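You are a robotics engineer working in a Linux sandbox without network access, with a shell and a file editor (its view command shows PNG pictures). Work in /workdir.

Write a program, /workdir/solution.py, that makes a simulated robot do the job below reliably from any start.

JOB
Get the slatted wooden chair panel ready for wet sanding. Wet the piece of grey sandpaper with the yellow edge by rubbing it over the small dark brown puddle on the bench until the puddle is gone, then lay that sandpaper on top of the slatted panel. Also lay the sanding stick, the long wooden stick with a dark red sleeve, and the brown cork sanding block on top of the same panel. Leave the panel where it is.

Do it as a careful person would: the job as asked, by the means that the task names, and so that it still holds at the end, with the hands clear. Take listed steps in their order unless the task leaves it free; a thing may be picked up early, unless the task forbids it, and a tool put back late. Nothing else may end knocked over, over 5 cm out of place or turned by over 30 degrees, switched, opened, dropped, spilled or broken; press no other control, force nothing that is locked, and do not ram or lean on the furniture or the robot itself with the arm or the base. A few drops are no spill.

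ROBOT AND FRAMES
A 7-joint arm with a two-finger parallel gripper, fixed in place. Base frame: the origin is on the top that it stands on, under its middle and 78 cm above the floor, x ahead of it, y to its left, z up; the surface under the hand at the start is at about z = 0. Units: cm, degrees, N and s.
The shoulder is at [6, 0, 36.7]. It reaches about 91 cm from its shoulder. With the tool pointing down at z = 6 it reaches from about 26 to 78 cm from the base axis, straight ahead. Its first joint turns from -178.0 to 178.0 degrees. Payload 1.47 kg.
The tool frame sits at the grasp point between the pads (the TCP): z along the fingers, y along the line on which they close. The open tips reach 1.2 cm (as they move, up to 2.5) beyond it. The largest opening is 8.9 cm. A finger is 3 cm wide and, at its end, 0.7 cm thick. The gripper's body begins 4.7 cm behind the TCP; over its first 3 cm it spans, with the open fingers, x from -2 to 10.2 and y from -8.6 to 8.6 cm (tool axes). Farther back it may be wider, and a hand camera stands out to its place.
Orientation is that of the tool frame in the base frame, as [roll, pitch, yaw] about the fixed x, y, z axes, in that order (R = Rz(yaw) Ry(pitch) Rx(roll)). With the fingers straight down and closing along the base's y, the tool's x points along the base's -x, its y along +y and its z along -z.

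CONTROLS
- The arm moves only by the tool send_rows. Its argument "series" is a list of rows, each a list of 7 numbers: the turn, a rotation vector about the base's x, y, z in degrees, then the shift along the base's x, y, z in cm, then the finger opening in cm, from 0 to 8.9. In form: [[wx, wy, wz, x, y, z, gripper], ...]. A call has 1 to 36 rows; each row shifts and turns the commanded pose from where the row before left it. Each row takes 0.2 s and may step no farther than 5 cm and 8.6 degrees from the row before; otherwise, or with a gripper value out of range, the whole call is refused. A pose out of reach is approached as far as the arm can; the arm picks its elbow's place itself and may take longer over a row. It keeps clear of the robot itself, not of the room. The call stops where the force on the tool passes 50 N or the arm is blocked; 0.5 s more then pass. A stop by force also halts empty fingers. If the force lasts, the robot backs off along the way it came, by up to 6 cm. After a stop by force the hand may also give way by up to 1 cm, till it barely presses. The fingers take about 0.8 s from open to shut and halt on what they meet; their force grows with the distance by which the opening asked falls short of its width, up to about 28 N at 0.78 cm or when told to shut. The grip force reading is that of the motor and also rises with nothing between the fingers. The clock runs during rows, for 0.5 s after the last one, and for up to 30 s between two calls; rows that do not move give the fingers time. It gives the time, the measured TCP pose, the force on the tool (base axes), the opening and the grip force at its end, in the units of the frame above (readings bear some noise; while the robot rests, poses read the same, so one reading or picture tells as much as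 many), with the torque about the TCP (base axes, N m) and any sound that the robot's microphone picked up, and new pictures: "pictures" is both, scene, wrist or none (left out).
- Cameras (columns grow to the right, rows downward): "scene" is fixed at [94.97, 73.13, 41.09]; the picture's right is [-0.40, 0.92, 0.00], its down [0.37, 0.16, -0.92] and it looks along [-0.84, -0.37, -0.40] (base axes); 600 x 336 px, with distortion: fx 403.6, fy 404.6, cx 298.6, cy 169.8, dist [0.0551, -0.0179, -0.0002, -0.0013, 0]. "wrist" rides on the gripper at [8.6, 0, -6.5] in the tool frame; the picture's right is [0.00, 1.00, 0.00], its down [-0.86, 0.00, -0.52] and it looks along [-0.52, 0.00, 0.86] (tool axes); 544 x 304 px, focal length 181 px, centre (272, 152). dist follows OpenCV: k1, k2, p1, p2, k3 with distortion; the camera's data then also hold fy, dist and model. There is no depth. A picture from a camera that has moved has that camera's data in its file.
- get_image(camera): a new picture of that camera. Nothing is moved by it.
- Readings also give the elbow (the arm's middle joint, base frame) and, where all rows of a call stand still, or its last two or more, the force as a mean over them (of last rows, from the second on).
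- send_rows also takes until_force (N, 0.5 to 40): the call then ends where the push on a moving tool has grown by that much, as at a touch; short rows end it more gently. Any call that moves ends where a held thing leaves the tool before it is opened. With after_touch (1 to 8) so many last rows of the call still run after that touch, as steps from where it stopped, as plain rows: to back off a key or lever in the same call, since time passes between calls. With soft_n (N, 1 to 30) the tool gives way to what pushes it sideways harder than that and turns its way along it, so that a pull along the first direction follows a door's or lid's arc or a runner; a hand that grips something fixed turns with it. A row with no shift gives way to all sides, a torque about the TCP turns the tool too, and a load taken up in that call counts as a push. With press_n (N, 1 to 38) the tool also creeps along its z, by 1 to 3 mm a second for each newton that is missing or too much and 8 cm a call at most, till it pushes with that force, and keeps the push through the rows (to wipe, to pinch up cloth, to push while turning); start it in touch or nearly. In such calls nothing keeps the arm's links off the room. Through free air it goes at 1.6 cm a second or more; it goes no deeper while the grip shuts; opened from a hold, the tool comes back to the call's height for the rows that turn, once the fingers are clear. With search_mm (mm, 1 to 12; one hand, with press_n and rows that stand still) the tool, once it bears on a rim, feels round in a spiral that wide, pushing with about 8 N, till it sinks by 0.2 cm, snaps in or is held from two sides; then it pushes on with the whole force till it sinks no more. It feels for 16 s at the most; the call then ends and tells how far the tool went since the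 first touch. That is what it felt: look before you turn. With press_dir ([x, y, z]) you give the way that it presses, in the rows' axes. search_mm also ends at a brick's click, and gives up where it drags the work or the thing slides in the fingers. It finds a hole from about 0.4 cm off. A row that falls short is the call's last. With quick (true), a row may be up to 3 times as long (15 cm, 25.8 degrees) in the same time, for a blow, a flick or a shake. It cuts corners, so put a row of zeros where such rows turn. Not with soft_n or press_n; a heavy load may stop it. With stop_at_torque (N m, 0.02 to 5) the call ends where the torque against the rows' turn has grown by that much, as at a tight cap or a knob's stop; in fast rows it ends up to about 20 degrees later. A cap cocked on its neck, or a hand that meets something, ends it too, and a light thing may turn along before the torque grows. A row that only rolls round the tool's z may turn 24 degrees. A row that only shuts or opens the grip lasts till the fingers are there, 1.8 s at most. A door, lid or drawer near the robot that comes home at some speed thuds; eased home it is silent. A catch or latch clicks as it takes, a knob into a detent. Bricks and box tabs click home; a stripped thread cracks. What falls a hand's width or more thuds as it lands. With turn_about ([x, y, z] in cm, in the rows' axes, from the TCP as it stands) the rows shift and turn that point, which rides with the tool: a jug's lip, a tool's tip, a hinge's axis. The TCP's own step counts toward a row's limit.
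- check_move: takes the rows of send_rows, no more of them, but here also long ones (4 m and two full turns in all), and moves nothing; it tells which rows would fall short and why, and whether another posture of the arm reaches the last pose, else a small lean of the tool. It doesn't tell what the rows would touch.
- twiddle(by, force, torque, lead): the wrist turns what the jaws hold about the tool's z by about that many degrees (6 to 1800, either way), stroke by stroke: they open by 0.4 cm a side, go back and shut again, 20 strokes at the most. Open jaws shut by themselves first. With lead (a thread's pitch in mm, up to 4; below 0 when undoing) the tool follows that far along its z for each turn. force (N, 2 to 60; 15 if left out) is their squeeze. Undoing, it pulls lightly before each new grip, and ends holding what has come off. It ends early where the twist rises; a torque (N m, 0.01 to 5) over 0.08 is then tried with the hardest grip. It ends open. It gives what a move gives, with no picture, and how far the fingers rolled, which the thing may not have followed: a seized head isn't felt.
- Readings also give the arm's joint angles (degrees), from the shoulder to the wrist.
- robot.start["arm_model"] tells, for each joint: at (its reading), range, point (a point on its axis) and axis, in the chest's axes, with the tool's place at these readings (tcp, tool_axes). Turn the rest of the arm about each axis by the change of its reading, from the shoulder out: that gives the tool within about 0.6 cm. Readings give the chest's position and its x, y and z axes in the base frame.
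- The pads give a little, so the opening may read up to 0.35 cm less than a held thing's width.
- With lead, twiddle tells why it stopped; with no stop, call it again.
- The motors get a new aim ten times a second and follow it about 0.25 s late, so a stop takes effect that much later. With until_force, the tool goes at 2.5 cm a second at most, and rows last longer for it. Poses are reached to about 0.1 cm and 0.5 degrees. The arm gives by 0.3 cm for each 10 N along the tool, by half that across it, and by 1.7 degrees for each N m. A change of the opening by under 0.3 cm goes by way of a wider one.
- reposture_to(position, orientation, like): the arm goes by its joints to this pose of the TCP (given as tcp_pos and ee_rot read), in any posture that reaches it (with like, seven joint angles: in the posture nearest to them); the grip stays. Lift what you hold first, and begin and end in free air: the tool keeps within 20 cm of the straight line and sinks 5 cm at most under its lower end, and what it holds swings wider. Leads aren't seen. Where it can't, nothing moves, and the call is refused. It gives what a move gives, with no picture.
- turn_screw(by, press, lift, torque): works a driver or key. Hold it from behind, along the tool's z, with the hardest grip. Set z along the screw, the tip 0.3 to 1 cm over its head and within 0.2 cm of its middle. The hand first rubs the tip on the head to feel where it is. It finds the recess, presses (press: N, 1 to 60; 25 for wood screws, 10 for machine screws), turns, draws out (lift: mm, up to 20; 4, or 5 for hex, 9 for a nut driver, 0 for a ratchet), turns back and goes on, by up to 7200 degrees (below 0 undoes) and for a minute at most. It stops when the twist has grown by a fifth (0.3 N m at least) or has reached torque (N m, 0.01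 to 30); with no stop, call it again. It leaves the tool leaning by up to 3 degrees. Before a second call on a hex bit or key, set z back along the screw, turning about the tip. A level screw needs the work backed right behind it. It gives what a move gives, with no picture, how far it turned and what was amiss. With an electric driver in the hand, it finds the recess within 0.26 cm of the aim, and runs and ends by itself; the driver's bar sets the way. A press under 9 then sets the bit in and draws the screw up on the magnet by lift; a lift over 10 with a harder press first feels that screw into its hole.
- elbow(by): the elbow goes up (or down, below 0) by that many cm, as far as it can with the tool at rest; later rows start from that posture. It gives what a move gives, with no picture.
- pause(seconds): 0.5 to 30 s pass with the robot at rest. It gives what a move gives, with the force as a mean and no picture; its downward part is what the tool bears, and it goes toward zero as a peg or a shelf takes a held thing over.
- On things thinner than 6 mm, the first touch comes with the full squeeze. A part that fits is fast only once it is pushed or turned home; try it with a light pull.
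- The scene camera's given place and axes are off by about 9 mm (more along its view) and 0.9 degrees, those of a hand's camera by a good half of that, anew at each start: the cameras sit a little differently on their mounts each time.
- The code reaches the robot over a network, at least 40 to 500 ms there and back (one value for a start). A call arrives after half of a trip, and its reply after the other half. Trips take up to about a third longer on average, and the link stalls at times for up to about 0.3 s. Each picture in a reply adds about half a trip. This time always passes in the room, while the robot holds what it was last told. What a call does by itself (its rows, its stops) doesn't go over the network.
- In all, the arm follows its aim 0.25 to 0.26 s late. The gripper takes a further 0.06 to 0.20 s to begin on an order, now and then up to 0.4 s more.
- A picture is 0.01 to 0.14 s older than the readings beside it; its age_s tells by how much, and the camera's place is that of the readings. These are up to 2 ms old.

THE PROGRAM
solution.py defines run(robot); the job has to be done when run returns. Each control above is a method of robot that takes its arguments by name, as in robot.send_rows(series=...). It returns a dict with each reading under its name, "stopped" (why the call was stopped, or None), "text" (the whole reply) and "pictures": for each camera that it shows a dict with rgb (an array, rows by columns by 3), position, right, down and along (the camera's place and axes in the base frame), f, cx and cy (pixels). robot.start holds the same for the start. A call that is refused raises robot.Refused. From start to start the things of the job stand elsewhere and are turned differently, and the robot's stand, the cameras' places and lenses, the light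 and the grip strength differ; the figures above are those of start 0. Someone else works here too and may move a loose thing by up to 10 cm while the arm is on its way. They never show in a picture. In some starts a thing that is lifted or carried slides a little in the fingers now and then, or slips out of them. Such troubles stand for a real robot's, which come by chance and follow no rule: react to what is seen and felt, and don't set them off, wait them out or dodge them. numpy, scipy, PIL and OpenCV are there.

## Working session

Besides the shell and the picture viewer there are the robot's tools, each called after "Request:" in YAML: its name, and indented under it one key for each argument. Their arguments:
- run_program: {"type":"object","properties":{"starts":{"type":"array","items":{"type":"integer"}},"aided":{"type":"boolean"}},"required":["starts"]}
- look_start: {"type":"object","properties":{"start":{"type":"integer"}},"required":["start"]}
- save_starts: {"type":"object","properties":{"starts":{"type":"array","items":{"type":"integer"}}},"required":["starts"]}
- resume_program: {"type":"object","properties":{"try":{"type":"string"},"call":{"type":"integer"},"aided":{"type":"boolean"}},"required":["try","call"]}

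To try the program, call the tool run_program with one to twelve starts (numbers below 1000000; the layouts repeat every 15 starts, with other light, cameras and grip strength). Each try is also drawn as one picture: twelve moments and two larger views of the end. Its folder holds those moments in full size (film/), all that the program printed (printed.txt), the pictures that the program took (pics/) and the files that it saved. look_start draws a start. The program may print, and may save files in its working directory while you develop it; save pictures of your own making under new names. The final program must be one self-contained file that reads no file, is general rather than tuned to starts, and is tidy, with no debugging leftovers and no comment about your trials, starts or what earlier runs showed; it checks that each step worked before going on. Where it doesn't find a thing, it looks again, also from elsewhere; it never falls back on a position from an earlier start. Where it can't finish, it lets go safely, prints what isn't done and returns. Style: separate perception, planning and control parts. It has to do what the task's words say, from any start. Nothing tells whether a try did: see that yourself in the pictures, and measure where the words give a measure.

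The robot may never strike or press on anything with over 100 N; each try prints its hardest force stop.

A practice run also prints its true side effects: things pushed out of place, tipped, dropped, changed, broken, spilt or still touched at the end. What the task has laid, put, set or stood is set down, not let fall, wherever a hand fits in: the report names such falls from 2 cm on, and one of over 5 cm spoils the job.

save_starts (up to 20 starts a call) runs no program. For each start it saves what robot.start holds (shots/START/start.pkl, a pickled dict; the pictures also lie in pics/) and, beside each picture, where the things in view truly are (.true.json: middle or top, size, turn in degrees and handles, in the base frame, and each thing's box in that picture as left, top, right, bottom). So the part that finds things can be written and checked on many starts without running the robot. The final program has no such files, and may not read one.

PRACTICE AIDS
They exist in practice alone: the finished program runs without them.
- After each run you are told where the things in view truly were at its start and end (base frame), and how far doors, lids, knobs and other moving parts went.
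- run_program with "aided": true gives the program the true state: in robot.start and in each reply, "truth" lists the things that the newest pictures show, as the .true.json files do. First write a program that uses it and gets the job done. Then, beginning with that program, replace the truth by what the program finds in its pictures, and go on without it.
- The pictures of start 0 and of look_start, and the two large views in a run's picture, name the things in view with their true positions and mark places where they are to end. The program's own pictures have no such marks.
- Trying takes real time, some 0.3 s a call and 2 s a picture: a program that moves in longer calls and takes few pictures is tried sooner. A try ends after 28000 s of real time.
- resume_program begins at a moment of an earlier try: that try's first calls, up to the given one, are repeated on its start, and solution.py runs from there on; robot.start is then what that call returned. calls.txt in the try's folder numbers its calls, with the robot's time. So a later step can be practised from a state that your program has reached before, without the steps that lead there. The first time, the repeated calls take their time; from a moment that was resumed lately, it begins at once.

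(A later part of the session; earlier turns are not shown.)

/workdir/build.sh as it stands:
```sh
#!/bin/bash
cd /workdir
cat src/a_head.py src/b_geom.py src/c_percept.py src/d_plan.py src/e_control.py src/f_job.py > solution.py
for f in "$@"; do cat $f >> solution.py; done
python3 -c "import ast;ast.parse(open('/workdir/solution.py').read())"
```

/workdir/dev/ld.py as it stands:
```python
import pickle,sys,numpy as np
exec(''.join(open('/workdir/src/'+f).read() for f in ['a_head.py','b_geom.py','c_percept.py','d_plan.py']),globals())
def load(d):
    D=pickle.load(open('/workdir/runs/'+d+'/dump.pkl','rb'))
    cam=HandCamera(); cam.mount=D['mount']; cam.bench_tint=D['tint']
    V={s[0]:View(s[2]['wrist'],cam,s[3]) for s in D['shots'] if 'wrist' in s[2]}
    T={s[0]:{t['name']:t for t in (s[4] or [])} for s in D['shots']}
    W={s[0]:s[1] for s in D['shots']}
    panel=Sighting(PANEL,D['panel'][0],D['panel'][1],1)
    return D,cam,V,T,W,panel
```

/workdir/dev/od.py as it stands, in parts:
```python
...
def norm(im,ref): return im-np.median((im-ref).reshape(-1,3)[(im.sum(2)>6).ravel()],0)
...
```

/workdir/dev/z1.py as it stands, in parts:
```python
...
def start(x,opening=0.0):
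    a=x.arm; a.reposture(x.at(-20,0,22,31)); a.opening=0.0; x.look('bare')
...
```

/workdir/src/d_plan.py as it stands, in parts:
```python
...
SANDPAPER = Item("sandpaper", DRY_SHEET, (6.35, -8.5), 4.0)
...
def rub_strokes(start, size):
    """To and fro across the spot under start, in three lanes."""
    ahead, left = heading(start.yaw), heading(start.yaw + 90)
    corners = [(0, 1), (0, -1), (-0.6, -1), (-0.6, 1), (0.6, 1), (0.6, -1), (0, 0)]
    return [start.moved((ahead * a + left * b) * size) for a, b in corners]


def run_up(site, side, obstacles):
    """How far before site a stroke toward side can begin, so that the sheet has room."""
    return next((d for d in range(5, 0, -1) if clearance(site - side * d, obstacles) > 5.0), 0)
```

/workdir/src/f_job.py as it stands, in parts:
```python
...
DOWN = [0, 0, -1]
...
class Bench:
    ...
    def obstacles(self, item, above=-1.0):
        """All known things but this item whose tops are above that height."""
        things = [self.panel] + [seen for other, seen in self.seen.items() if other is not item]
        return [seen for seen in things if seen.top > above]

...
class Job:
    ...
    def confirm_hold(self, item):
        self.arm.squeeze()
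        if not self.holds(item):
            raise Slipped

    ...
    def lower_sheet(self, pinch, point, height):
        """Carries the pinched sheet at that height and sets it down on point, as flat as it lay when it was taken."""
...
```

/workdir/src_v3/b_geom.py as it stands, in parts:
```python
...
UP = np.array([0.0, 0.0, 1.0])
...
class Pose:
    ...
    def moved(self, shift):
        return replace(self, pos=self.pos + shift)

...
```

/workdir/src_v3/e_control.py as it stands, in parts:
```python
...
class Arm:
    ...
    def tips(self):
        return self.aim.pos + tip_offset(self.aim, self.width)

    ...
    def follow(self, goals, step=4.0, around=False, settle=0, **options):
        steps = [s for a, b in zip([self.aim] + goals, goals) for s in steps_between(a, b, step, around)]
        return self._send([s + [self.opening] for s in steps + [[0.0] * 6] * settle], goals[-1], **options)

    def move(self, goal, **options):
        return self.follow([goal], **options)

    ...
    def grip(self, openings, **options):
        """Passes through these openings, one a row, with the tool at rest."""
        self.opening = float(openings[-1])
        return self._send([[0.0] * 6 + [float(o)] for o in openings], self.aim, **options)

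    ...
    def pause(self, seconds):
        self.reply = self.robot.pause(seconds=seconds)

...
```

Request:
run_program:
  starts: [362,377,392,407,422,437,452,467,482,497,512,527]
  aided: true

```text
start 362: the program ran to its end; ended at 156 s after 50 calls; force stops 0; side effects: scrap on the floor; picture: runs/038_start362/film.png
truly, at the start (base frame, cm): grey sandpaper middle [54.0, 63.6, 0.2], its own corners [[56.4, 70.0, 0.4], [49.2, 67.3, 0.2], [51.9, 57.9, 1.1], [59.2, 59.6, 0.0]], 100% lying open; slatted chair panel middle [15.0, 45.8, 1.4], turned 92.0 degrees; sanding stick middle [37.9, 56.2, 1.4], turned 87.0 degrees; sanding block middle [41.8, 24.1, 1.5], turned 117.0 degrees
truly, at the end (base frame, cm): grey sandpaper middle [69.2, 42.0, 1.1], its own corners [[72.4, 47.8, 0.4], [65.6, 44.2, 0.0], [65.6, 37.6, 2.0], [72.9, 38.4, 0.0]], 76% lying open; slatted chair panel middle [15.0, 45.8, 1.4], turned 92.0 degrees; sanding stick middle [37.9, 56.2, 1.4], turned 87.0 degrees; sanding block middle [41.8, 24.1, 1.5], turned 117.0 degrees
bring_sheet:_Enough@45

start 377: the program ran to its end; ended at 173 s after 52 calls; force stops 0; side effects: none; picture: runs/038_start377/film.png
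truly, at the start (base frame, cm): grey sandpaper middle [54.0, 63.6, 0.2], its own corners [[56.4, 70.0, 0.4], [49.2, 67.3, 0.2], [51.9, 57.9, 1.1], [59.2, 59.6, 0.0]], 100% lying open; slatted chair panel middle [15.0, 45.8, 1.4], turned 92.0 degrees; sanding stick middle [37.9, 56.2, 1.4], turned 87.0 degrees; sanding block middle [41.8, 24.1, 1.5], turned 117.0 degrees; crumpled sandpaper scrap middle [71.6, 40.9, 0.4], its own corners [[72.4, 42.3, 0.1], [70.0, 41.5, 0.0], [70.7, 39.3, 0.0], [73.0, 40.5, 0.1]], 100% lying open; crumpled paper scrap middle [74.4, 45.5, 0.6], its own corners [[74.1, 48.9, 0.3], [70.9, 46.7, 0.4], [74.8, 42.0, 0.0], [78.3, 44.9, 0.1]], 100% lying open
truly, at the end (base frame, cm): grey sandpaper middle [70.2, 40.3, 1.4], its own corners [[74.0, 45.5, 2.6], [67.1, 43.3, 0.0], [65.8, 36.7, 0.6], [73.4, 36.1, 0.2]], 78% lying open; slatted chair panel middle [15.0, 45.8, 1.4], turned 92.0 degrees; sanding stick middle [37.9, 56.2, 1.4], turned 87.0 degrees; sanding block middle [41.8, 24.1, 1.5], turned 117.0 degrees
bring_sheet:_Enough@47

start 392: the program ran to its end; ended at 183 s after 52 calls; force stops 0; side effects: scrap on the floor; picture: runs/038_start392/film.png
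truly, at the start (base frame, cm): grey sandpaper middle [54.0, 63.6, 0.2], its own corners [[56.4, 70.0, 0.4], [49.2, 67.4, 0.2], [51.9, 57.9, 1.1], [59.2, 59.6, 0.0]], 100% lying open; slatted chair panel middle [15.0, 45.8, 1.4], turned 92.0 degrees; sanding stick middle [37.9, 56.2, 1.4], turned 87.0 degrees; sanding block middle [41.8, 24.1, 1.5], turned 117.0 degrees; glossy amber crest board middle [-28.8, 59.6, 4.1], turned 109.0 degrees
truly, at the end (base frame, cm): grey sandpaper middle [69.4, 42.1, 1.3], its own corners [[72.6, 47.8, 0.9], [65.8, 44.3, 0.0], [65.6, 37.8, 2.0], [72.9, 38.4, 0.0]], 75% lying open; slatted chair panel middle [15.0, 45.8, 1.4], turned 92.0 degrees; sanding stick middle [37.9, 56.2, 1.4], turned 87.0 degrees; sanding block middle [41.8, 24.1, 1.5], turned 117.0 degrees
bring_sheet:_Enough@47

start 407: the program ran to its end; ended at 185 s after 55 calls; force stops 0; side effects: none; picture: runs/038_start407/film.png
truly, at the start (base frame, cm): grey sandpaper middle [54.0, 63.6, 0.2], its own corners [[56.4, 70.0, 0.4], [49.2, 67.3, 0.2], [51.9, 57.9, 1.1], [59.2, 59.6, 0.0]], 100% lying open; slatted chair panel middle [15.0, 45.8, 1.4], turned 92.0 degrees; sanding stick middle [37.9, 56.2, 1.4], turned 87.0 degrees; sanding block middle [41.8, 24.1, 1.5], turned 117.0 degrees; crumpled sandpaper scrap middle [71.6, 40.9, 0.4], its own corners [[72.4, 42.3, 0.1], [70.0, 41.5, 0.0], [70.7, 39.3, 0.0], [73.0, 40.5, 0.1]], 100% lying open; crumpled paper scrap middle [74.4, 45.5, 0.6], its own corners [[74.1, 48.9, 0.3], [70.9, 46.7, 0.4], [74.8, 42.0, 0.0], [78.3, 44.9, 0.1]], 100% lying open
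truly, at the end (base frame, cm): grey sandpaper middle [69.1, 40.9, 1.1], its own corners [[72.2, 46.8, 1.6], [65.5, 43.2, 0.0], [65.2, 36.8, 1.1], [72.3, 37.0, -0.2]], 74% lying open; slatted chair panel middle [15.0, 45.8, 1.4], turned 92.0 degrees; sanding stick middle [37.9, 56.2, 1.4], turned 87.0 degrees; sanding block middle [41.8, 24.1, 1.5], turned 117.0 degrees
bring_sheet:_Enough@50

start 422: the program ran to its end; ended at 173 s after 55 calls; force stops 0; side effects: none; picture: runs/038_start422/film.png
truly, at the start (base frame, cm): grey sandpaper middle [54.0, 63.6, 0.2], its own corners [[56.4, 70.0, 0.4], [49.2, 67.3, 0.2], [51.9, 57.9, 1.1], [59.2, 59.6, 0.0]], 100% lying open; slatted chair panel middle [15.0, 45.8, 1.4], turned 92.0 degrees; sanding stick middle [37.9, 56.2, 1.4], turned 87.0 degrees; sanding block middle [41.8, 24.1, 1.5], turned 117.0 degrees
truly, at the end (base frame, cm): grey sandpaper middle [69.7, 40.9, 1.1], its own corners [[72.4, 46.9, 1.8], [66.2, 42.8, 0.0], [66.0, 36.5, 0.9], [73.2, 37.3, -0.2]], 73% lying open; slatted chair panel middle [15.0, 45.8, 1.4], turned 92.0 degrees; sanding stick middle [37.9, 56.2, 1.4], turned 87.0 degrees; sanding block middle [41.8, 24.1, 1.5], turned 117.0 degrees
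bring_sheet:_Enough@50

start 437: the program ran to its end; ended at 211 s after 58 calls; force stops 0; side effects: none; picture: runs/038_start437/film.png
truly, at the start (base frame, cm): grey sandpaper middle [54.0, 63.6, 0.2], its own corners [[56.4, 70.0, 0.4], [49.2, 67.3, 0.2], [51.9, 57.9, 1.1], [59.2, 59.6, 0.0]], 100% lying open; slatted chair panel middle [15.0, 45.8, 1.4], turned 92.0 degrees; sanding stick middle [37.9, 56.2, 1.4], turned 87.0 degrees; sanding block middle [41.8, 24.1, 1.5], turned 117.0 degrees; glossy amber crest board middle [-28.8, 59.6, 4.1], turned 109.0 degrees
truly, at the end (base frame, cm): grey sandpaper middle [69.9, 40.2, 0.8], its own corners [[72.0, 46.3, 1.8], [65.8, 42.2, 0.0], [66.1, 36.1, 0.9], [73.4, 36.1, 0.3]], 81% lying open; slatted chair panel middle [15.0, 45.8, 1.4], turned 92.0 degrees; sanding stick middle [37.9, 56.2, 1.4], turned 87.0 degrees; sanding block middle [41.8, 24.1, 1.5], turned 117.0 degrees
bring_sheet:_Enough@53

start 452: the program ran to its end; ended at 136 s after 49 calls; force stops 0; side effects: none; picture: runs/038_start452/film.png
truly, at the start (base frame, cm): grey sandpaper middle [54.0, 63.6, 0.2], its own corners [[56.4, 70.0, 0.4], [49.2, 67.3, 0.2], [51.9, 57.9, 1.1], [59.2, 59.6, 0.0]], 100% lying open; slatted chair panel middle [15.0, 45.8, 1.4], turned 92.0 degrees; sanding stick middle [37.9, 56.2, 1.4], turned 87.0 degrees; sanding block middle [41.8, 24.1, 1.5], turned 117.0 degrees
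truly, at the end (base frame, cm): grey sandpaper middle [69.5, 40.6, 1.2], its own corners [[72.7, 46.3, 2.3], [66.0, 43.3, 0.0], [65.6, 36.6, 0.6], [73.2, 36.8, 0.3]], 80% lying open; slatted chair panel middle [15.0, 45.8, 1.4], turned 92.0 degrees; sanding stick middle [37.9, 56.2, 1.4], turned 87.0 degrees; sanding block middle [41.8, 24.1, 1.5], turned 117.0 degrees
bring_sheet:_Enough@44

start 467: the program ran to its end; ended at 185 s after 54 calls; force stops 0; side effects: none; picture: runs/038_start467/film.png
truly, at the start (base frame, cm): grey sandpaper middle [54.0, 63.6, 0.2], its own corners [[56.4, 70.0, 0.4], [49.2, 67.3, 0.2], [51.9, 57.9, 1.1], [59.2, 59.6, 0.0]], 100% lying open; slatted chair panel middle [15.0, 45.8, 1.4], turned 92.0 degrees; sanding stick middle [37.9, 56.2, 1.4], turned 87.0 degrees; sanding block middle [41.8, 24.1, 1.5], turned 117.0 degrees
truly, at the end (base frame, cm): grey sandpaper middle [71.0, 39.8, 0.8], its own corners [[74.5, 45.3, 1.2], [67.6, 42.4, 0.0], [67.0, 35.6, 0.6], [74.4, 36.0, -0.7]], 80% lying open; slatted chair panel middle [15.0, 45.8, 1.4], turned 92.0 degrees; sanding stick middle [37.9, 56.2, 1.4], turned 87.0 degrees; sanding block middle [41.8, 24.1, 1.5], turned 117.0 degrees
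bring_sheet:_Enough@49

start 482: the program ran to its end; ended at 206 s after 55 calls; force stops 0; side effects: scrap on the floor; picture: runs/038_start482/film.png
truly, at the start (base frame, cm): grey sandpaper middle [54.0, 63.6, 0.2], its own corners [[56.4, 70.0, 0.4], [49.2, 67.3, 0.2], [51.9, 57.9, 1.1], [59.2, 59.6, 0.0]], 100% lying open; slatted chair panel middle [15.0, 45.8, 1.4], turned 92.0 degrees; sanding stick middle [37.9, 56.2, 1.4], turned 87.0 degrees; sanding block middle [41.8, 24.1, 1.5], turned 117.0 degrees
truly, at the end (base frame, cm): grey sandpaper middle [51.8, 42.2, 1.5], its own corners [[56.7, 46.5, 0.1], [49.1, 45.2, 0.1], [46.9, 39.8, 3.5], [53.1, 37.6, 0.0]], 67% lying open; slatted chair panel middle [15.0, 45.8, 1.4], turned 92.0 degrees; sanding stick middle [37.9, 56.2, 1.4], turned 87.0 degrees; sanding block middle [41.8, 24.1, 1.5], turned 117.0 degrees
bring_sheet:_Enough@50

start 497: the program ran to its end; ended at 203 s after 56 calls; force stops 0; side effects: scrap on the floor; picture: runs/038_start497/film.png
truly, at the start (base frame, cm): grey sandpaper middle [54.0, 63.6, 0.2], its own corners [[56.4, 70.0, 0.4], [49.2, 67.3, 0.2], [51.9, 57.9, 1.1], [59.2, 59.6, 0.0]], 100% lying open; slatted chair panel middle [15.0, 45.8, 1.4], turned 92.0 degrees; sanding stick middle [37.9, 56.2, 1.4], turned 87.0 degrees; sanding block middle [41.8, 24.1, 1.5], turned 117.0 degrees
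truly, at the end (base frame, cm): grey sandpaper middle [71.7, 42.0, 0.9], its own corners [[74.0, 48.2, 0.3], [67.8, 43.7, 0.0], [68.1, 37.7, 1.4], [75.3, 38.1, 0.0]], 76% lying open; slatted chair panel middle [15.0, 45.8, 1.4], turned 92.0 degrees; sanding stick middle [37.9, 56.2, 1.4], turned 87.0 degrees; sanding block middle [41.8, 24.1, 1.5], turned 117.0 degrees
bring_sheet:_Enough@51

start 512: the program ran to its end; ended at 151 s after 50 calls; force stops 0; side effects: none; picture: runs/038_start512/film.png
truly, at the start (base frame, cm): grey sandpaper middle [54.0, 63.6, 0.2], its own corners [[56.4, 70.0, 0.4], [49.2, 67.3, 0.2], [51.9, 57.9, 1.1], [59.2, 59.6, 0.0]], 100% lying open; slatted chair panel middle [15.0, 45.8, 1.4], turned 92.0 degrees; sanding stick middle [37.9, 56.2, 1.4], turned 87.0 degrees; sanding block middle [41.8, 24.1, 1.5], turned 117.0 degrees; glossy amber crest board middle [-28.8, 59.6, 4.1], turned 109.0 degrees
truly, at the end (base frame, cm): grey sandpaper middle [72.0, 40.9, 1.3], its own corners [[75.4, 46.5, 1.1], [68.5, 43.3, 0.0], [67.6, 37.4, 1.5], [74.8, 36.5, 0.2]], 77% lying open; slatted chair panel middle [15.0, 45.8, 1.4], turned 92.0 degrees; sanding stick middle [37.9, 56.2, 1.4], turned 87.0 degrees; sanding block middle [41.8, 24.1, 1.5], turned 117.0 degrees
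bring_sheet:_Enough@45

start 527: the program ran to its end; ended at 176 s after 52 calls; force stops 0; side effects: none; picture: runs/038_start527/film.png
truly, at the start (base frame, cm): grey sandpaper middle [54.0, 63.6, 0.2], its own corners [[56.4, 70.0, 0.4], [49.2, 67.3, 0.2], [51.9, 57.9, 1.1], [59.2, 59.6, 0.0]], 100% lying open; slatted chair panel middle [15.0, 45.8, 1.4], turned 92.0 degrees; sanding stick middle [37.9, 56.2, 1.4], turned 87.0 degrees; sanding block middle [41.8, 24.1, 1.5], turned 117.0 degrees; glossy amber crest board middle [-28.8, 59.6, 4.1], turned 109.0 degrees
truly, at the end (base frame, cm): grey sandpaper middle [69.2, 41.2, 1.0], its own corners [[72.8, 46.7, 1.8], [65.8, 43.9, 0.0], [65.2, 37.0, 0.9], [72.7, 37.3, -0.3]], 79% lying open; slatted chair panel middle [15.0, 45.8, 1.4], turned 92.0 degrees; sanding stick middle [37.9, 56.2, 1.4], turned 87.0 degrees; sanding block middle [41.8, 24.1, 1.5], turned 117.0 degrees
bring_sheet:_Enough@47
```

Request:
run_program:
  starts: [542,557,572,587,602,617,632,647,662,677,692,707]
  aided: true

```text
start 542: the program ran to its end; ended at 190 s after 55 calls; force stops 0; side effects: none; picture: runs/039_start542/film.png
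truly, at the start (base frame, cm): grey sandpaper middle [54.0, 63.6, 0.2], its own corners [[56.4, 70.0, 0.4], [49.2, 67.3, 0.2], [51.9, 57.9, 1.1], [59.2, 59.6, 0.0]], 100% lying open; slatted chair panel middle [15.0, 45.8, 1.4], turned 92.0 degrees; sanding stick middle [37.9, 56.2, 1.4], turned 87.0 degrees; sanding block middle [41.8, 24.1, 1.5], turned 117.0 degrees
truly, at the end (base frame, cm): grey sandpaper middle [73.8, 45.5, 1.6], its own corners [[76.9, 51.2, 0.1], [70.2, 47.4, 0.0], [70.2, 41.3, 3.4], [76.9, 41.5, 0.7]], 72% lying open; slatted chair panel middle [15.0, 45.8, 1.4], turned 92.0 degrees; sanding stick middle [37.9, 56.2, 1.4], turned 87.0 degrees; sanding block middle [41.8, 24.1, 1.5], turned 117.0 degrees
bring_sheet:_Enough@50

start 557: the program ran to its end; ended at 193 s after 55 calls; force stops 0; side effects: none; picture: runs/039_start557/film.png
truly, at the start (base frame, cm): grey sandpaper middle [54.0, 63.6, 0.2], its own corners [[56.4, 70.0, 0.4], [49.2, 67.3, 0.2], [51.9, 57.9, 1.1], [59.2, 59.6, 0.0]], 100% lying open; slatted chair panel middle [15.0, 45.8, 1.4], turned 92.0 degrees; sanding stick middle [37.9, 56.2, 1.4], turned 87.0 degrees; sanding block middle [41.8, 24.1, 1.5], turned 117.0 degrees; crumpled sandpaper scrap middle [71.6, 40.9, 0.4], its own corners [[72.4, 42.3, 0.1], [70.0, 41.5, 0.0], [70.7, 39.3, 0.0], [73.0, 40.5, 0.1]], 100% lying open
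truly, at the end (base frame, cm): grey sandpaper middle [70.7, 39.9, 1.1], its own corners [[74.1, 45.6, 1.7], [67.3, 42.4, 0.0], [66.4, 36.2, 1.1], [73.5, 35.7, -0.6]], 74% lying open; slatted chair panel middle [15.0, 45.8, 1.4], turned 92.0 degrees; sanding stick middle [37.9, 56.2, 1.4], turned 87.0 degrees; sanding block middle [41.8, 24.1, 1.5], turned 117.0 degrees
bring_sheet:_Enough@50

start 572: the program ran to its end; ended at 194 s after 56 calls; force stops 0; side effects: none; picture: runs/039_start572/film.png
truly, at the start (base frame, cm): grey sandpaper middle [54.0, 63.6, 0.2], its own corners [[56.4, 70.0, 0.4], [49.2, 67.3, 0.2], [51.9, 57.9, 1.1], [59.2, 59.6, 0.0]], 100% lying open; slatted chair panel middle [15.0, 45.8, 1.4], turned 92.0 degrees; sanding stick middle [37.9, 56.2, 1.4], turned 87.0 degrees; sanding block middle [41.8, 24.1, 1.5], turned 117.0 degrees
truly, at the end (base frame, cm): grey sandpaper middle [70.0, 39.1, 1.2], its own corners [[74.1, 44.4, 2.2], [67.5, 41.5, 0.0], [65.9, 34.7, 1.3], [73.1, 34.9, -1.0]], 73% lying open; slatted chair panel middle [15.0, 45.8, 1.4], turned 92.0 degrees; sanding stick middle [37.9, 56.2, 1.4], turned 87.0 degrees; sanding block middle [41.8, 24.1, 1.5], turned 117.0 degrees
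bring_sheet:_Enough@51

start 587: the program ran to its end; ended at 173 s after 54 calls; force stops 0; side effects: none; picture: runs/039_start587/film.png
truly, at the start (base frame, cm): grey sandpaper middle [54.0, 63.6, 0.2], its own corners [[56.4, 70.0, 0.4], [49.2, 67.3, 0.2], [51.9, 57.9, 1.1], [59.2, 59.6, 0.0]], 100% lying open; slatted chair panel middle [15.0, 45.8, 1.4], turned 92.0 degrees; sanding stick middle [37.9, 56.2, 1.4], turned 87.0 degrees; sanding block middle [41.8, 24.1, 1.5], turned 117.0 degrees
truly, at the end (base frame, cm): grey sandpaper middle [69.7, 39.8, 0.7], its own corners [[72.2, 45.8, 1.5], [65.8, 42.1, 0.0], [66.0, 35.7, 1.2], [73.0, 35.5, 0.4]], 79% lying open; slatted chair panel middle [15.0, 45.8, 1.4], turned 92.0 degrees; sanding stick middle [37.9, 56.2, 1.4], turned 87.0 degrees; sanding block middle [41.8, 24.1, 1.5], turned 117.0 degrees
bring_sheet:_Enough@49

start 602: the program ran to its end; ended at 184 s after 55 calls; force stops 0; side effects: none; picture: runs/039_start602/film.png
truly, at the start (base frame, cm): grey sandpaper middle [54.0, 63.6, 0.2], its own corners [[56.4, 70.0, 0.4], [49.2, 67.4, 0.2], [51.9, 57.9, 1.1], [59.2, 59.6, 0.0]], 100% lying open; slatted chair panel middle [15.0, 45.8, 1.4], turned 92.0 degrees; sanding stick middle [37.9, 56.2, 1.4], turned 87.0 degrees; sanding block middle [41.8, 24.1, 1.5], turned 117.0 degrees; glossy amber crest board middle [-28.8, 59.6, 4.1], turned 109.0 degrees
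truly, at the end (base frame, cm): grey sandpaper middle [70.1, 38.5, 0.7], its own corners [[73.5, 44.1, 0.6], [66.6, 40.7, 0.0], [66.2, 34.3, 1.3], [73.1, 34.9, -1.8]], 75% lying open; slatted chair panel middle [15.0, 45.8, 1.4], turned 92.0 degrees; sanding stick middle [37.9, 56.2, 1.4], turned 87.0 degrees; sanding block middle [41.8, 24.1, 1.5], turned 117.0 degrees
bring_sheet:_Enough@50

start 617: the program ran to its end; ended at 154 s after 49 calls; force stops 0; side effects: none; picture: runs/039_start617/film.png
truly, at the start (base frame, cm): grey sandpaper middle [54.0, 63.6, 0.2], its own corners [[56.4, 70.0, 0.4], [49.2, 67.3, 0.2], [51.9, 57.9, 1.1], [59.2, 59.6, 0.0]], 100% lying open; slatted chair panel middle [15.0, 45.8, 1.4], turned 92.0 degrees; sanding stick middle [37.9, 56.2, 1.4], turned 87.0 degrees; sanding block middle [41.8, 24.1, 1.5], turned 117.0 degrees
truly, at the end (base frame, cm): grey sandpaper middle [70.5, 41.3, 1.2], its own corners [[72.1, 47.7, 0.5], [66.5, 42.4, 0.0], [67.7, 36.3, 2.0], [74.7, 38.4, 0.0]], 77% lying open; slatted chair panel middle [15.0, 45.8, 1.4], turned 92.0 degrees; sanding stick middle [37.9, 56.2, 1.4], turned 87.0 degrees; sanding block middle [41.8, 24.1, 1.5], turned 117.0 degrees
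bring_sheet:_Enough@44

start 632: the program ran to its end; ended at 229 s after 58 calls; force stops 0; side effects: scrap on the floor; picture: runs/039_start632/film.png
truly, at the start (base frame, cm): grey sandpaper middle [54.0, 63.6, 0.2], its own corners [[56.4, 70.0, 0.4], [49.2, 67.3, 0.2], [51.9, 57.9, 1.1], [59.2, 59.6, 0.0]], 100% lying open; slatted chair panel middle [15.0, 45.8, 1.4], turned 92.0 degrees; sanding stick middle [37.9, 56.2, 1.4], turned 87.0 degrees; sanding block middle [41.8, 24.1, 1.5], turned 117.0 degrees
truly, at the end (base frame, cm): grey sandpaper middle [69.2, 42.2, 1.2], its own corners [[72.2, 48.0, 1.0], [65.5, 44.4, 0.0], [65.9, 37.5, 2.0], [73.2, 38.7, 0.0]], 80% lying open; slatted chair panel middle [15.0, 45.8, 1.4], turned 92.0 degrees; sanding stick middle [37.9, 56.2, 1.4], turned 87.0 degrees; sanding block middle [41.8, 24.1, 1.5], turned 117.0 degrees
bring_sheet:_Enough@53

start 647: the program ran to its end; ended at 158 s after 51 calls; force stops 0; side effects: none; picture: runs/039_start647/film.png
truly, at the start (base frame, cm): grey sandpaper middle [54.0, 63.6, 0.2], its own corners [[56.4, 70.0, 0.4], [49.2, 67.4, 0.2], [51.9, 57.9, 1.1], [59.2, 59.6, 0.0]], 100% lying open; slatted chair panel middle [15.0, 45.8, 1.4], turned 92.0 degrees; sanding stick middle [37.9, 56.2, 1.4], turned 87.0 degrees; sanding block middle [41.8, 24.1, 1.5], turned 117.0 degrees
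truly, at the end (base frame, cm): grey sandpaper middle [69.8, 40.8, 1.1], its own corners [[72.8, 46.7, 1.8], [66.1, 43.4, 0.0], [66.0, 36.6, 0.7], [73.5, 36.7, 0.6]], 83% lying open; slatted chair panel middle [15.0, 45.8, 1.4], turned 92.0 degrees; sanding stick middle [37.9, 56.2, 1.4], turned 87.0 degrees; sanding block middle [41.8, 24.1, 1.5], turned 117.0 degrees
bring_sheet:_Enough@46

start 662: the program ran to its end; ended at 166 s after 51 calls; force stops 0; side effects: none; picture: runs/039_start662/film.png
truly, at the start (base frame, cm): grey sandpaper middle [54.0, 63.6, 0.2], its own corners [[56.4, 70.0, 0.4], [49.2, 67.3, 0.2], [51.9, 57.9, 1.1], [59.2, 59.6, 0.0]], 100% lying open; slatted chair panel middle [15.0, 45.8, 1.4], turned 92.0 degrees; sanding stick middle [37.9, 56.2, 1.4], turned 87.0 degrees; sanding block middle [41.8, 24.1, 1.5], turned 117.0 degrees
truly, at the end (base frame, cm): grey sandpaper middle [69.8, 40.8, 1.1], its own corners [[72.4, 47.0, 1.3], [65.9, 43.1, 0.0], [66.2, 36.5, 0.9], [73.5, 36.7, 0.7]], 84% lying open; slatted chair panel middle [15.0, 45.8, 1.4], turned 92.0 degrees; sanding stick middle [37.9, 56.2, 1.4], turned 87.0 degrees; sanding block middle [41.8, 24.1, 1.5], turned 117.0 degrees
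bring_sheet:_Enough@46

start 677: the program ran to its end; ended at 158 s after 50 calls; force stops 0; side effects: none; picture: runs/039_start677/film.png
truly, at the start (base frame, cm): grey sandpaper middle [54.0, 63.6, 0.2], its own corners [[56.4, 70.0, 0.4], [49.2, 67.4, 0.2], [51.9, 57.9, 1.1], [59.2, 59.6, 0.0]], 100% lying open; slatted chair panel middle [15.0, 45.8, 1.4], turned 92.0 degrees; sanding stick middle [37.9, 56.2, 1.4], turned 87.0 degrees; sanding block middle [41.8, 24.1, 1.5], turned 117.0 degrees; crumpled sandpaper scrap middle [71.5, 41.0, 0.4], its own corners [[72.4, 42.4, 0.1], [70.0, 41.5, 0.0], [70.7, 39.4, 0.0], [73.0, 40.5, 0.1]], 100% lying open; crumpled paper scrap middle [74.3, 45.6, 0.6], its own corners [[74.1, 48.9, 0.3], [70.8, 46.8, 0.4], [74.8, 42.0, 0.0], [78.3, 45.0, 0.1]], 100% lying open
truly, at the end (base frame, cm): grey sandpaper middle [68.1, 42.8, 0.9], its own corners [[71.1, 48.7, 0.4], [64.2, 45.1, 0.0], [64.5, 38.3, 2.0], [71.6, 38.9, 0.0]], 78% lying open; slatted chair panel middle [15.0, 45.8, 1.4], turned 92.0 degrees; sanding stick middle [37.9, 56.2, 1.4], turned 87.0 degrees; sanding block middle [41.8, 24.1, 1.5], turned 117.0 degrees
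bring_sheet:_Enough@45

start 692: the program ran to its end; ended at 186 s after 54 calls; force stops 0; side effects: none; picture: runs/039_start692/film.png
truly, at the start (base frame, cm): grey sandpaper middle [54.0, 63.6, 0.2], its own corners [[56.4, 70.0, 0.4], [49.2, 67.3, 0.2], [51.9, 57.9, 1.1], [59.2, 59.6, 0.0]], 100% lying open; slatted chair panel middle [15.0, 45.8, 1.4], turned 92.0 degrees; sanding stick middle [37.9, 56.2, 1.4], turned 87.0 degrees; sanding block middle [41.8, 24.1, 1.5], turned 117.0 degrees
truly, at the end (base frame, cm): grey sandpaper middle [70.7, 39.7, 0.9], its own corners [[73.6, 45.7, 1.2], [66.9, 42.1, 0.0], [66.9, 35.3, 1.1], [73.8, 35.9, -1.5]], 79% lying open; slatted chair panel middle [15.0, 45.8, 1.4], turned 92.0 degrees; sanding stick middle [37.9, 56.2, 1.4], turned 87.0 degrees; sanding block middle [41.8, 24.1, 1.5], turned 117.0 degrees
bring_sheet:_Enough@49

start 707: the program ran to its end; ended at 174 s after 54 calls; force stops 0; side effects: none; picture: runs/039_start707/film.png
truly, at the start (base frame, cm): grey sandpaper middle [54.0, 63.6, 0.2], its own corners [[56.4, 70.0, 0.4], [49.2, 67.3, 0.2], [51.9, 57.9, 1.1], [59.2, 59.6, 0.0]], 100% lying open; slatted chair panel middle [15.0, 45.8, 1.4], turned 92.0 degrees; sanding stick middle [37.9, 56.2, 1.4], turned 87.0 degrees; sanding block middle [41.8, 24.1, 1.5], turned 117.0 degrees; crumpled sandpaper scrap middle [71.6, 40.9, 0.4], its own corners [[72.4, 42.3, 0.1], [70.0, 41.5, 0.0], [70.7, 39.3, 0.0], [73.0, 40.5, 0.1]], 100% lying open; crumpled paper scrap middle [74.4, 45.5, 0.6], its own corners [[74.1, 48.9, 0.3], [70.9, 46.7, 0.4], [74.8, 42.0, 0.0], [78.3, 44.9, 0.1]], 100% lying open
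truly, at the end (base frame, cm): grey sandpaper middle [69.9, 40.2, 1.2], its own corners [[73.2, 45.9, 2.1], [66.5, 42.7, 0.0], [65.7, 36.1, 1.2], [72.8, 36.4, -0.9]], 74% lying open; slatted chair panel middle [15.0, 45.8, 1.4], turned 92.0 degrees; sanding stick middle [37.9, 56.2, 1.4], turned 87.0 degrees; sanding block middle [41.8, 24.1, 1.5], turned 117.0 degrees
bring_sheet:_Enough@49
```

```bash
cd /workdir; python3 dev/res4.py '038_*' '039_*'
```

```text
038_start362 0.5 3.3 0.1 7 0.2 0.5 0.15 1.0 1 6 | pud 13 A18 25/8.8/0.8
038_start377 0.25 3.3 0.35 3 0.2 0.5 0.35 1.0 1 4 | pud 13 A10 15/6.6/1.8
038_start392 0.5 2.5 0.35 7 0.08 0.5 0.35 2.0 1 4 | pud 14 A15 22/9.7/2.8
038_start407 0.25 3.3 0.1 7 0.2 0.25 0.35 2.0 2 4 | pud 13 A24 35/14.6/2.0
038_start422 0.25 2.5 0.35 3 0.2 0.5 0.15 2.0 2 6 | pud 13 A19 25/7.9/0.4
038_start437 0.25 2.5 0.1 7 0.08 0.5 0.35 1.0 2 6 | pud 13 A43 48/9.3/0.0
038_start452 0.5 2.5 0.1 3 0.2 0.25 0.35 2.0 1 6 | pud 14 A10 13/5.7/1.8
038_start467 0.5 3.3 0.1 3 0.08 0.5 0.15 2.0 2 4 | pud 14 A11 19/9.9/4.7
038_start482 0.5 3.3 0.35 3 0.08 0.25 0.35 1.0 2 6 | pud 14 A16 20/6.5/1.0
038_start497 0.25 3.3 0.35 7 0.08 0.25 0.15 2.0 1 6 | pud 14 A13 20/9.6/4.4
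038_start512 0.5 2.5 0.35 7 0.2 0.25 0.15 1.0 2 4 | pud 14 A9 16/8.8/4.8
038_start527 0.25 2.5 0.1 3 0.08 0.25 0.15 1.0 1 4 | pud 14 A7 10/4.3/1.6
039_start542 0.25 2.5 0.35 3 0.08 0.25 0.35 2.0 2 4 | pud 14 A20 34/18.3/9.1
039_start557 0.5 2.5 0.1 7 0.08 0.25 0.15 2.0 2 6 | pud 14 A34 44/15.1/2.3
039_start572 0.25 3.3 0.1 3 0.2 0.25 0.15 1.0 2 6 | pud 15 A37 46/16.0/5.0
039_start587 0.5 2.5 0.35 3 0.08 0.5 0.15 1.0 1 6 | pud 14 A23 35/16.5/5.5
039_start602 0.5 3.3 0.1 7 0.08 0.25 0.35 1.0 1 4 | pud 14 A15 20/7.2/1.1
039_start617 0.5 3.3 0.35 3 0.2 0.25 0.15 2.0 1 4 | pud 14 A7 12/6.5/3.5
039_start632 0.25 3.3 0.35 7 0.08 0.5 0.15 1.0 2 4 | pud 13 A20 25/7.7/2.8
039_start647 0.25 2.5 0.35 7 0.2 0.25 0.35 1.0 1 6 | pud 14 A15 22/8.9/3.5
039_start662 0.25 2.5 0.1 7 0.2 0.5 0.15 2.0 1 4 | pud 14 A30 41/15.8/1.9
039_start677 0.5 2.5 0.1 3 0.2 0.5 0.35 1.0 2 4 | pud 14 A24 34/13.2/2.5
039_start692 0.25 3.3 0.1 3 0.08 0.5 0.35 2.0 1 6 | pud 14 A39 45/12.7/0.6
039_start707 0.5 3.3 0.35 7 0.2 0.5 0.35 2.0 2 6 | pud 14 A21 30/11.7/1.3
mean [20.  27.2 10.5  2.7]
rstep 0.25: [23.  30.4 11.   2.8]  0.5: [17.  24.1 10.   2.7]
size 2.5: [20.8 28.6 11.1  3. ]  3.3: [19.2 25.9  9.8  2.4]
rz 0.1: [24.4 31.6 11.   2. ]  0.35: [15.7 22.9  9.9  3.4]
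soak 3: [18.6 25.6 10.3  3.1]  7: [21.4 28.9 10.6  2.3]
step 0.08: [21.3 28.5 10.6  3. ]  0.2: [18.7 26.  10.4  2.5]
z 0.25: [17.3 24.2 10.1  3.3]  0.5: [22.8 30.3 10.8  2.1]
ustep 0.15: [19.1 26.4 10.6  3.1]  0.35: [21.  28.1 10.4  2.3]
op 1.0: [19.8 26.3  9.5  2.5]  2.0: [20.2 28.2 11.5  2.9]
reps 1: [16.8 23.2  9.4  2.4]  2: [23.3 31.3 11.6  3. ]
v0 4: [16.  23.6 10.2  3.2]  6: [24.  30.9 10.7  2.2]
```

View /workdir/tmp/a.png

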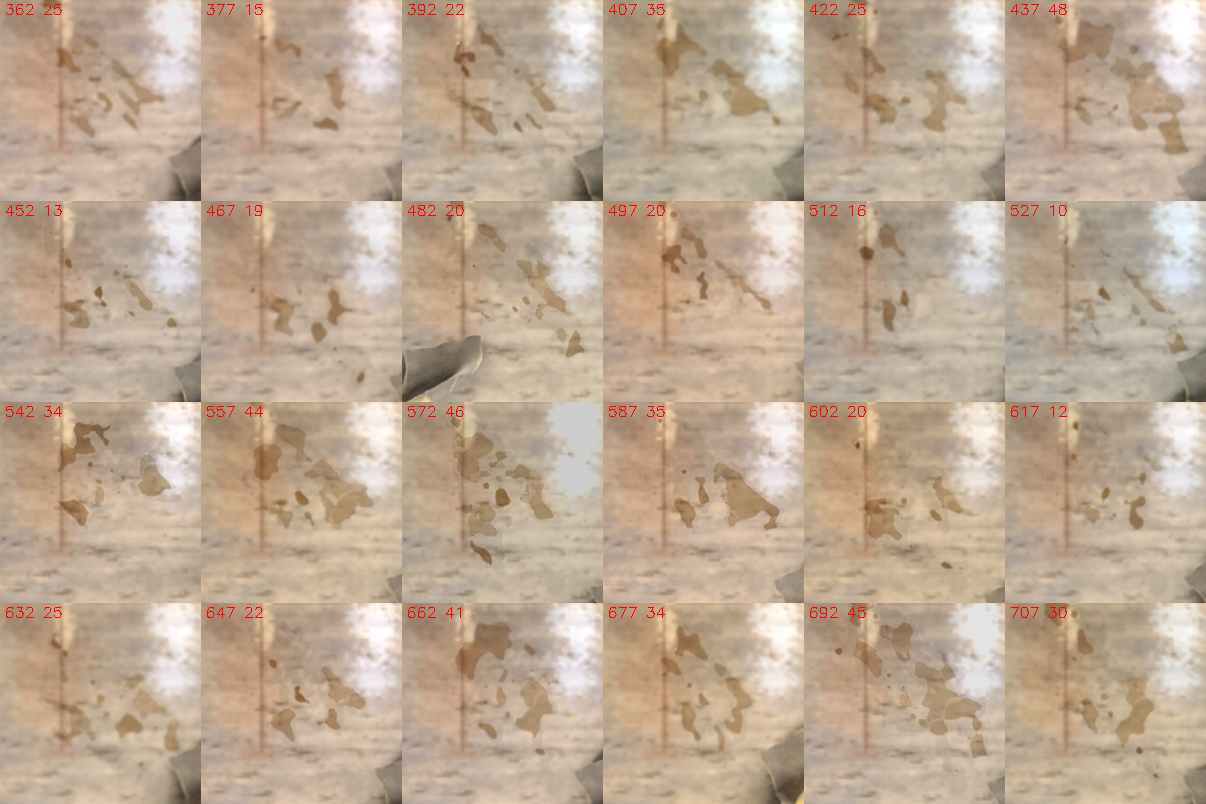

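View /workdir/runs/038_start362/film.png

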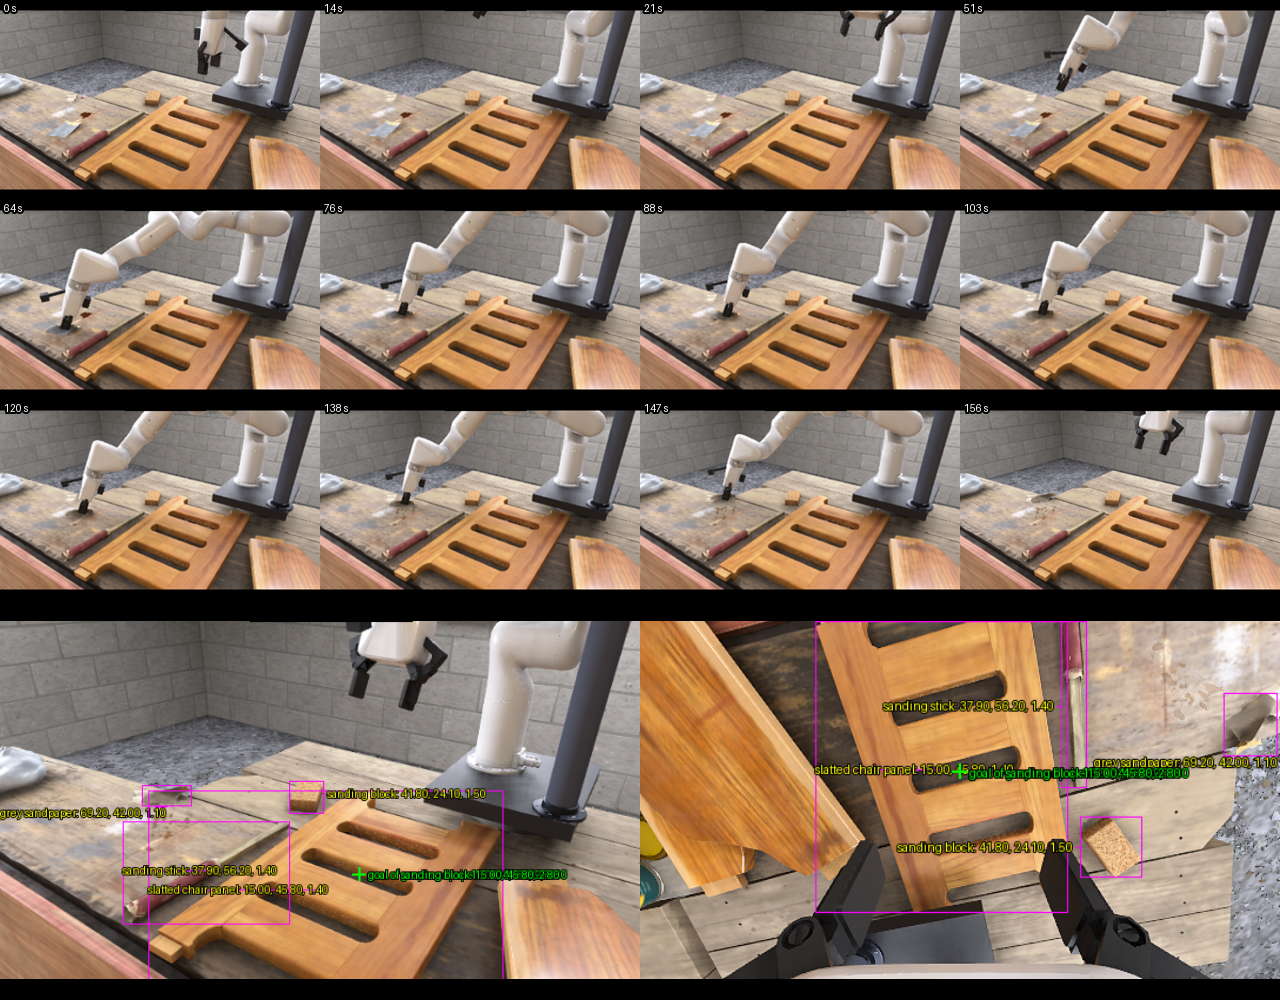

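```bash
cd /workdir; cat > dev/scr.py <<'EOF'
import pickle,glob,sys,numpy as np
for d in sorted(sum([glob.glob('/workdir/runs/'+a) for a in sys.argv[1:]],[])):
    try: D=pickle.load(open(d+'/dump.pkl','rb'))
    except Exception: continue
    H={}
    for s in D['shots']:
        for t in s[4] or []:
            if t['name'] not in ('grey sandpaper','sanding stick','sanding block'): H.setdefault(t['name'],[]).append((s[0],np.array(t['centre'])))
    print(d.split('/')[-1],' '.join('%s:%.1f@%d'%(k[-11:],np.linalg.norm(v[-1][1]-v[0][1]),v[-1][0]) for k,v in H.items() if 'scrap' in k or np.linalg.norm(v[-1][1]-v[0][1])>0.05))
EOF
python3 dev/scr.py '027_*' '028_*' '037_*'; python3 - <<'EOF'
import pickle
D=pickle.load(open('/workdir/runs/037_start45/dump.pkl','rb'))
N={}
for s in D['shots']:
    for t in s[4] or []: N[t['name']]=t
for k,t in N.items(): print(k,t['centre'],t.get('size'))
EOF
```

```text
027_start31 paper scrap:0.0@93 paper scrap:0.0@93
027_start32 paper scrap:0.0@105 paper scrap:0.0@105
027_start33 paper scrap:0.0@93 paper scrap:0.0@93
027_start35 paper scrap:0.0@93 paper scrap:0.0@93
027_start36 paper scrap:0.0@93 paper scrap:0.0@93
027_start37 paper scrap:0.0@92 paper scrap:0.0@92
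027_start38 paper scrap:0.0@94 paper scrap:0.0@94
027_start39 paper scrap:0.0@93 paper scrap:0.0@93
027_start40 paper scrap:0.0@93 paper scrap:0.0@93
027_start41 paper scrap:0.0@94 paper scrap:0.0@94
027_start42 paper scrap:0.0@93 paper scrap:0.0@93
027_start44 paper scrap:0.0@106 paper scrap:0.0@106
028_start0 paper scrap:0.0@125 paper scrap:0.0@125
028_start1 paper scrap:0.0@125 paper scrap:0.0@125
028_start10 paper scrap:0.0@106 paper scrap:0.0@106
028_start12 paper scrap:0.0@102 paper scrap:0.0@102
028_start2 paper scrap:0.0@154 paper scrap:0.0@154
028_start3 paper scrap:0.0@142 paper scrap:0.0@142
028_start4 paper scrap:0.0@147 paper scrap:0.0@147
028_start5 paper scrap:0.0@107 paper scrap:0.0@107
028_start6 paper scrap:0.0@108 paper scrap:0.0@108
028_start7 paper scrap:0.0@102 paper scrap:0.0@102
028_start8 paper scrap:0.0@113 paper scrap:0.0@113
028_start9 paper scrap:0.0@107 paper scrap:0.0@107
037_start45 paper scrap:0.0@92 paper scrap:0.0@92
037_start46 paper scrap:0.0@92 paper scrap:0.0@92
037_start47 paper scrap:0.0@92 paper scrap:0.0@92
037_start48 paper scrap:0.0@92 paper scrap:0.0@92
037_start49 paper scrap:0.0@91 paper scrap:0.0@91
037_start50 paper scrap:0.0@94 paper scrap:0.0@94
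037_start51 paper scrap:0.0@91 paper scrap:0.0@91
037_start52 paper scrap:0.0@94 paper scrap:0.0@94
037_start53 paper scrap:0.0@92 paper scrap:0.0@92
037_start54 paper scrap:0.0@103 paper scrap:0.0@103
037_start55 paper scrap:0.0@92 paper scrap:0.0@92
037_start56 paper scrap:0.0@94 paper scrap:0.0@94
grey sandpaper [1.4, 53.1, 3.3] None
slatted chair panel [10.0, 45.8, 1.4] [62.2, 34.5, 2.7]
sanding stick [12.4, 46.2, 4.1] [36.6, 2.8, 2.7]
sanding block [20.4, 39.9, 4.2] [11.0, 6.2, 3.0]
crumpled sandpaper scrap [66.6, 40.9, 0.4] None
crumpled paper scrap [69.4, 45.5, 0.6] None
```

```bash
cd /workdir; ls -d runs/0{2,3}* | sed 's/_start.*//' | uniq -c | tr '\n' ' '; echo; python3 dev/res4.py '027_*' '029_*' '026_*' 2>&1 | tail -40
```

```text
      1 runs/020      12 runs/021       8 runs/022       4 runs/023       9 runs/024       4 runs/025       4 runs/026      12 runs/027      12 runs/028      12 runs/029       8 runs/030       2 runs/031       6 runs/032      12 runs/033      12 runs/034      12 runs/035      12 runs/036      12 runs/037      12 runs/038      12 runs/039 
029_start0 | pud 14 A8 16/10.4/7.1
029_start1 | pud 14 A7 11/5.1/1.8
026_start1 | pud 14 A13 18/7.6/2.2
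029_start2 | pud 13 A9 11/3.0/0.3
029_start3 | pud 13 A13 21/9.7/4.1
029_start4 | pud 14 A20 30/14.2/5.4
029_start5 | pud 14 A6 11/6.3/3.9
026_start5 | pud 13 A17 23/9.1/0.9
029_start6 | pud 13 A9 13/4.9/0.6
029_start7 | pud 13 A17 20/5.0/0.5
029_start8 | pud 14 A12 22/13.3/7.9
026_start8 | pud 14 A23 39/20.5/9.1
029_start9 | pud 13 A10 12/3.8/0.1
029_start10 | pud 14 A6 8/2.9/1.1
029_start11 | pud 14 A7 11/5.9/3.1
026_start13 | pud 14 A21 34/18.5/8.7
027_start31 | pud 14 A11 16/7.1/3.2
027_start32 | pud 13 A8 13/6.4/2.4
027_start33 | pud 14 A7 10/4.4/1.9
027_start35 | pud 14 A16 21/7.7/0.2
027_start36 | pud 14 A19 27/11.7/2.9
027_start37 | pud 14 A5 7/2.8/0.8
027_start38 | pud 13 A3 5/2.3/0.9
027_start39 | pud 14 A11 13/4.1/0.9
027_start40 | pud 14 A6 8/2.6/0.7
027_start41 | pud 14 A7 11/5.2/1.7
027_start42 | pud 13 A12 16/6.1/1.2
027_start44 | pud 14 A7 12/6.5/3.5
mean [11.1 16.5  7.4  2.8]
```

View /workdir/tmp/a.png

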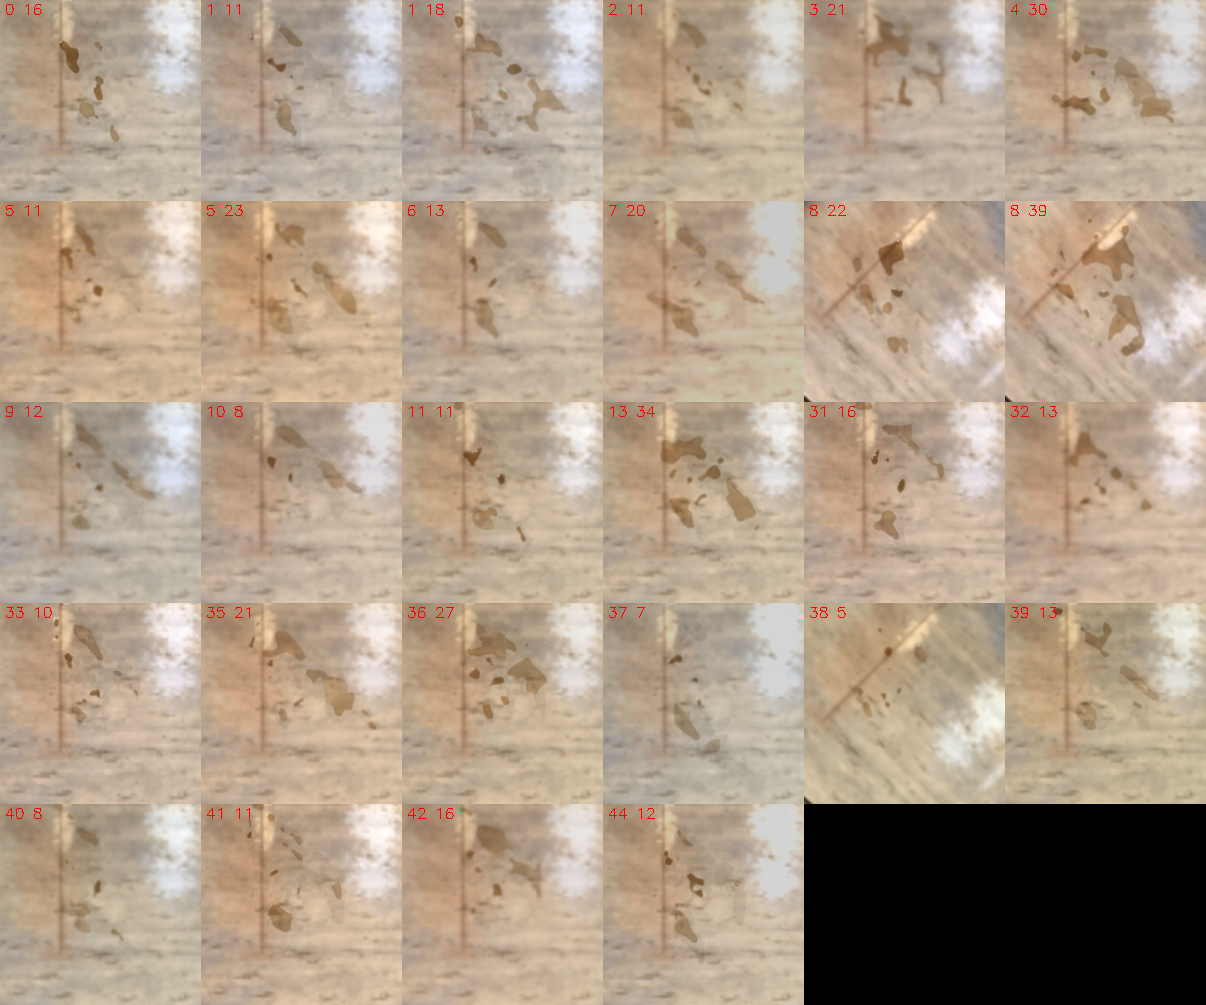

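```bash
cd /workdir; cat > dev/w2.py <<'EOF'

import json, os, re
def _rub(self,pinch,centre,side):
    k=int(re.findall(r'start(\d+)',os.getcwd())[0])//15
    P=dict(v='AB'[k%2]); json.dump(P,open('par.json','w'))
    arm=self.arm
    self.lower_sheet(pinch, centre, max(arm.tips[2], 3.0))
    self.bench.sheet_wet=True
    press=dict(press_n=2, press_dir=DOWN)
    if P['v']=='A':
        arm.follow([arm.aim.moved(side*d) for d in (2.5,-2.5,0)],step=0.8,**press)
        floor=arm.aim; high=floor.moved(UP*0.25)
        arm.grip([1.0] * 2)
        arm.follow(rub_strokes(high, 2.5), step=0.55)
    else:
        arm.grip([1.0] * 2)
        arm.follow(rub_strokes(arm.aim, 2.5), step=0.55,**press)
        floor=arm.aim; high=floor.moved(UP*0.25); arm.move(high)
    arm.pause(3)
    arm.move(high.moved(-side * run_up(centre, side, self.bench.obstacles(SANDPAPER))), step=0.35)
    arm.follow([high.moved(side * 10), floor.moved(side * 10 + UP * 0.05)], step=0.15)
    self.confirm_hold(SANDPAPER)
Job.rub=_rub
EOF
./build.sh dev/w2.py dev/hook.py
```

```text
(no output)
```

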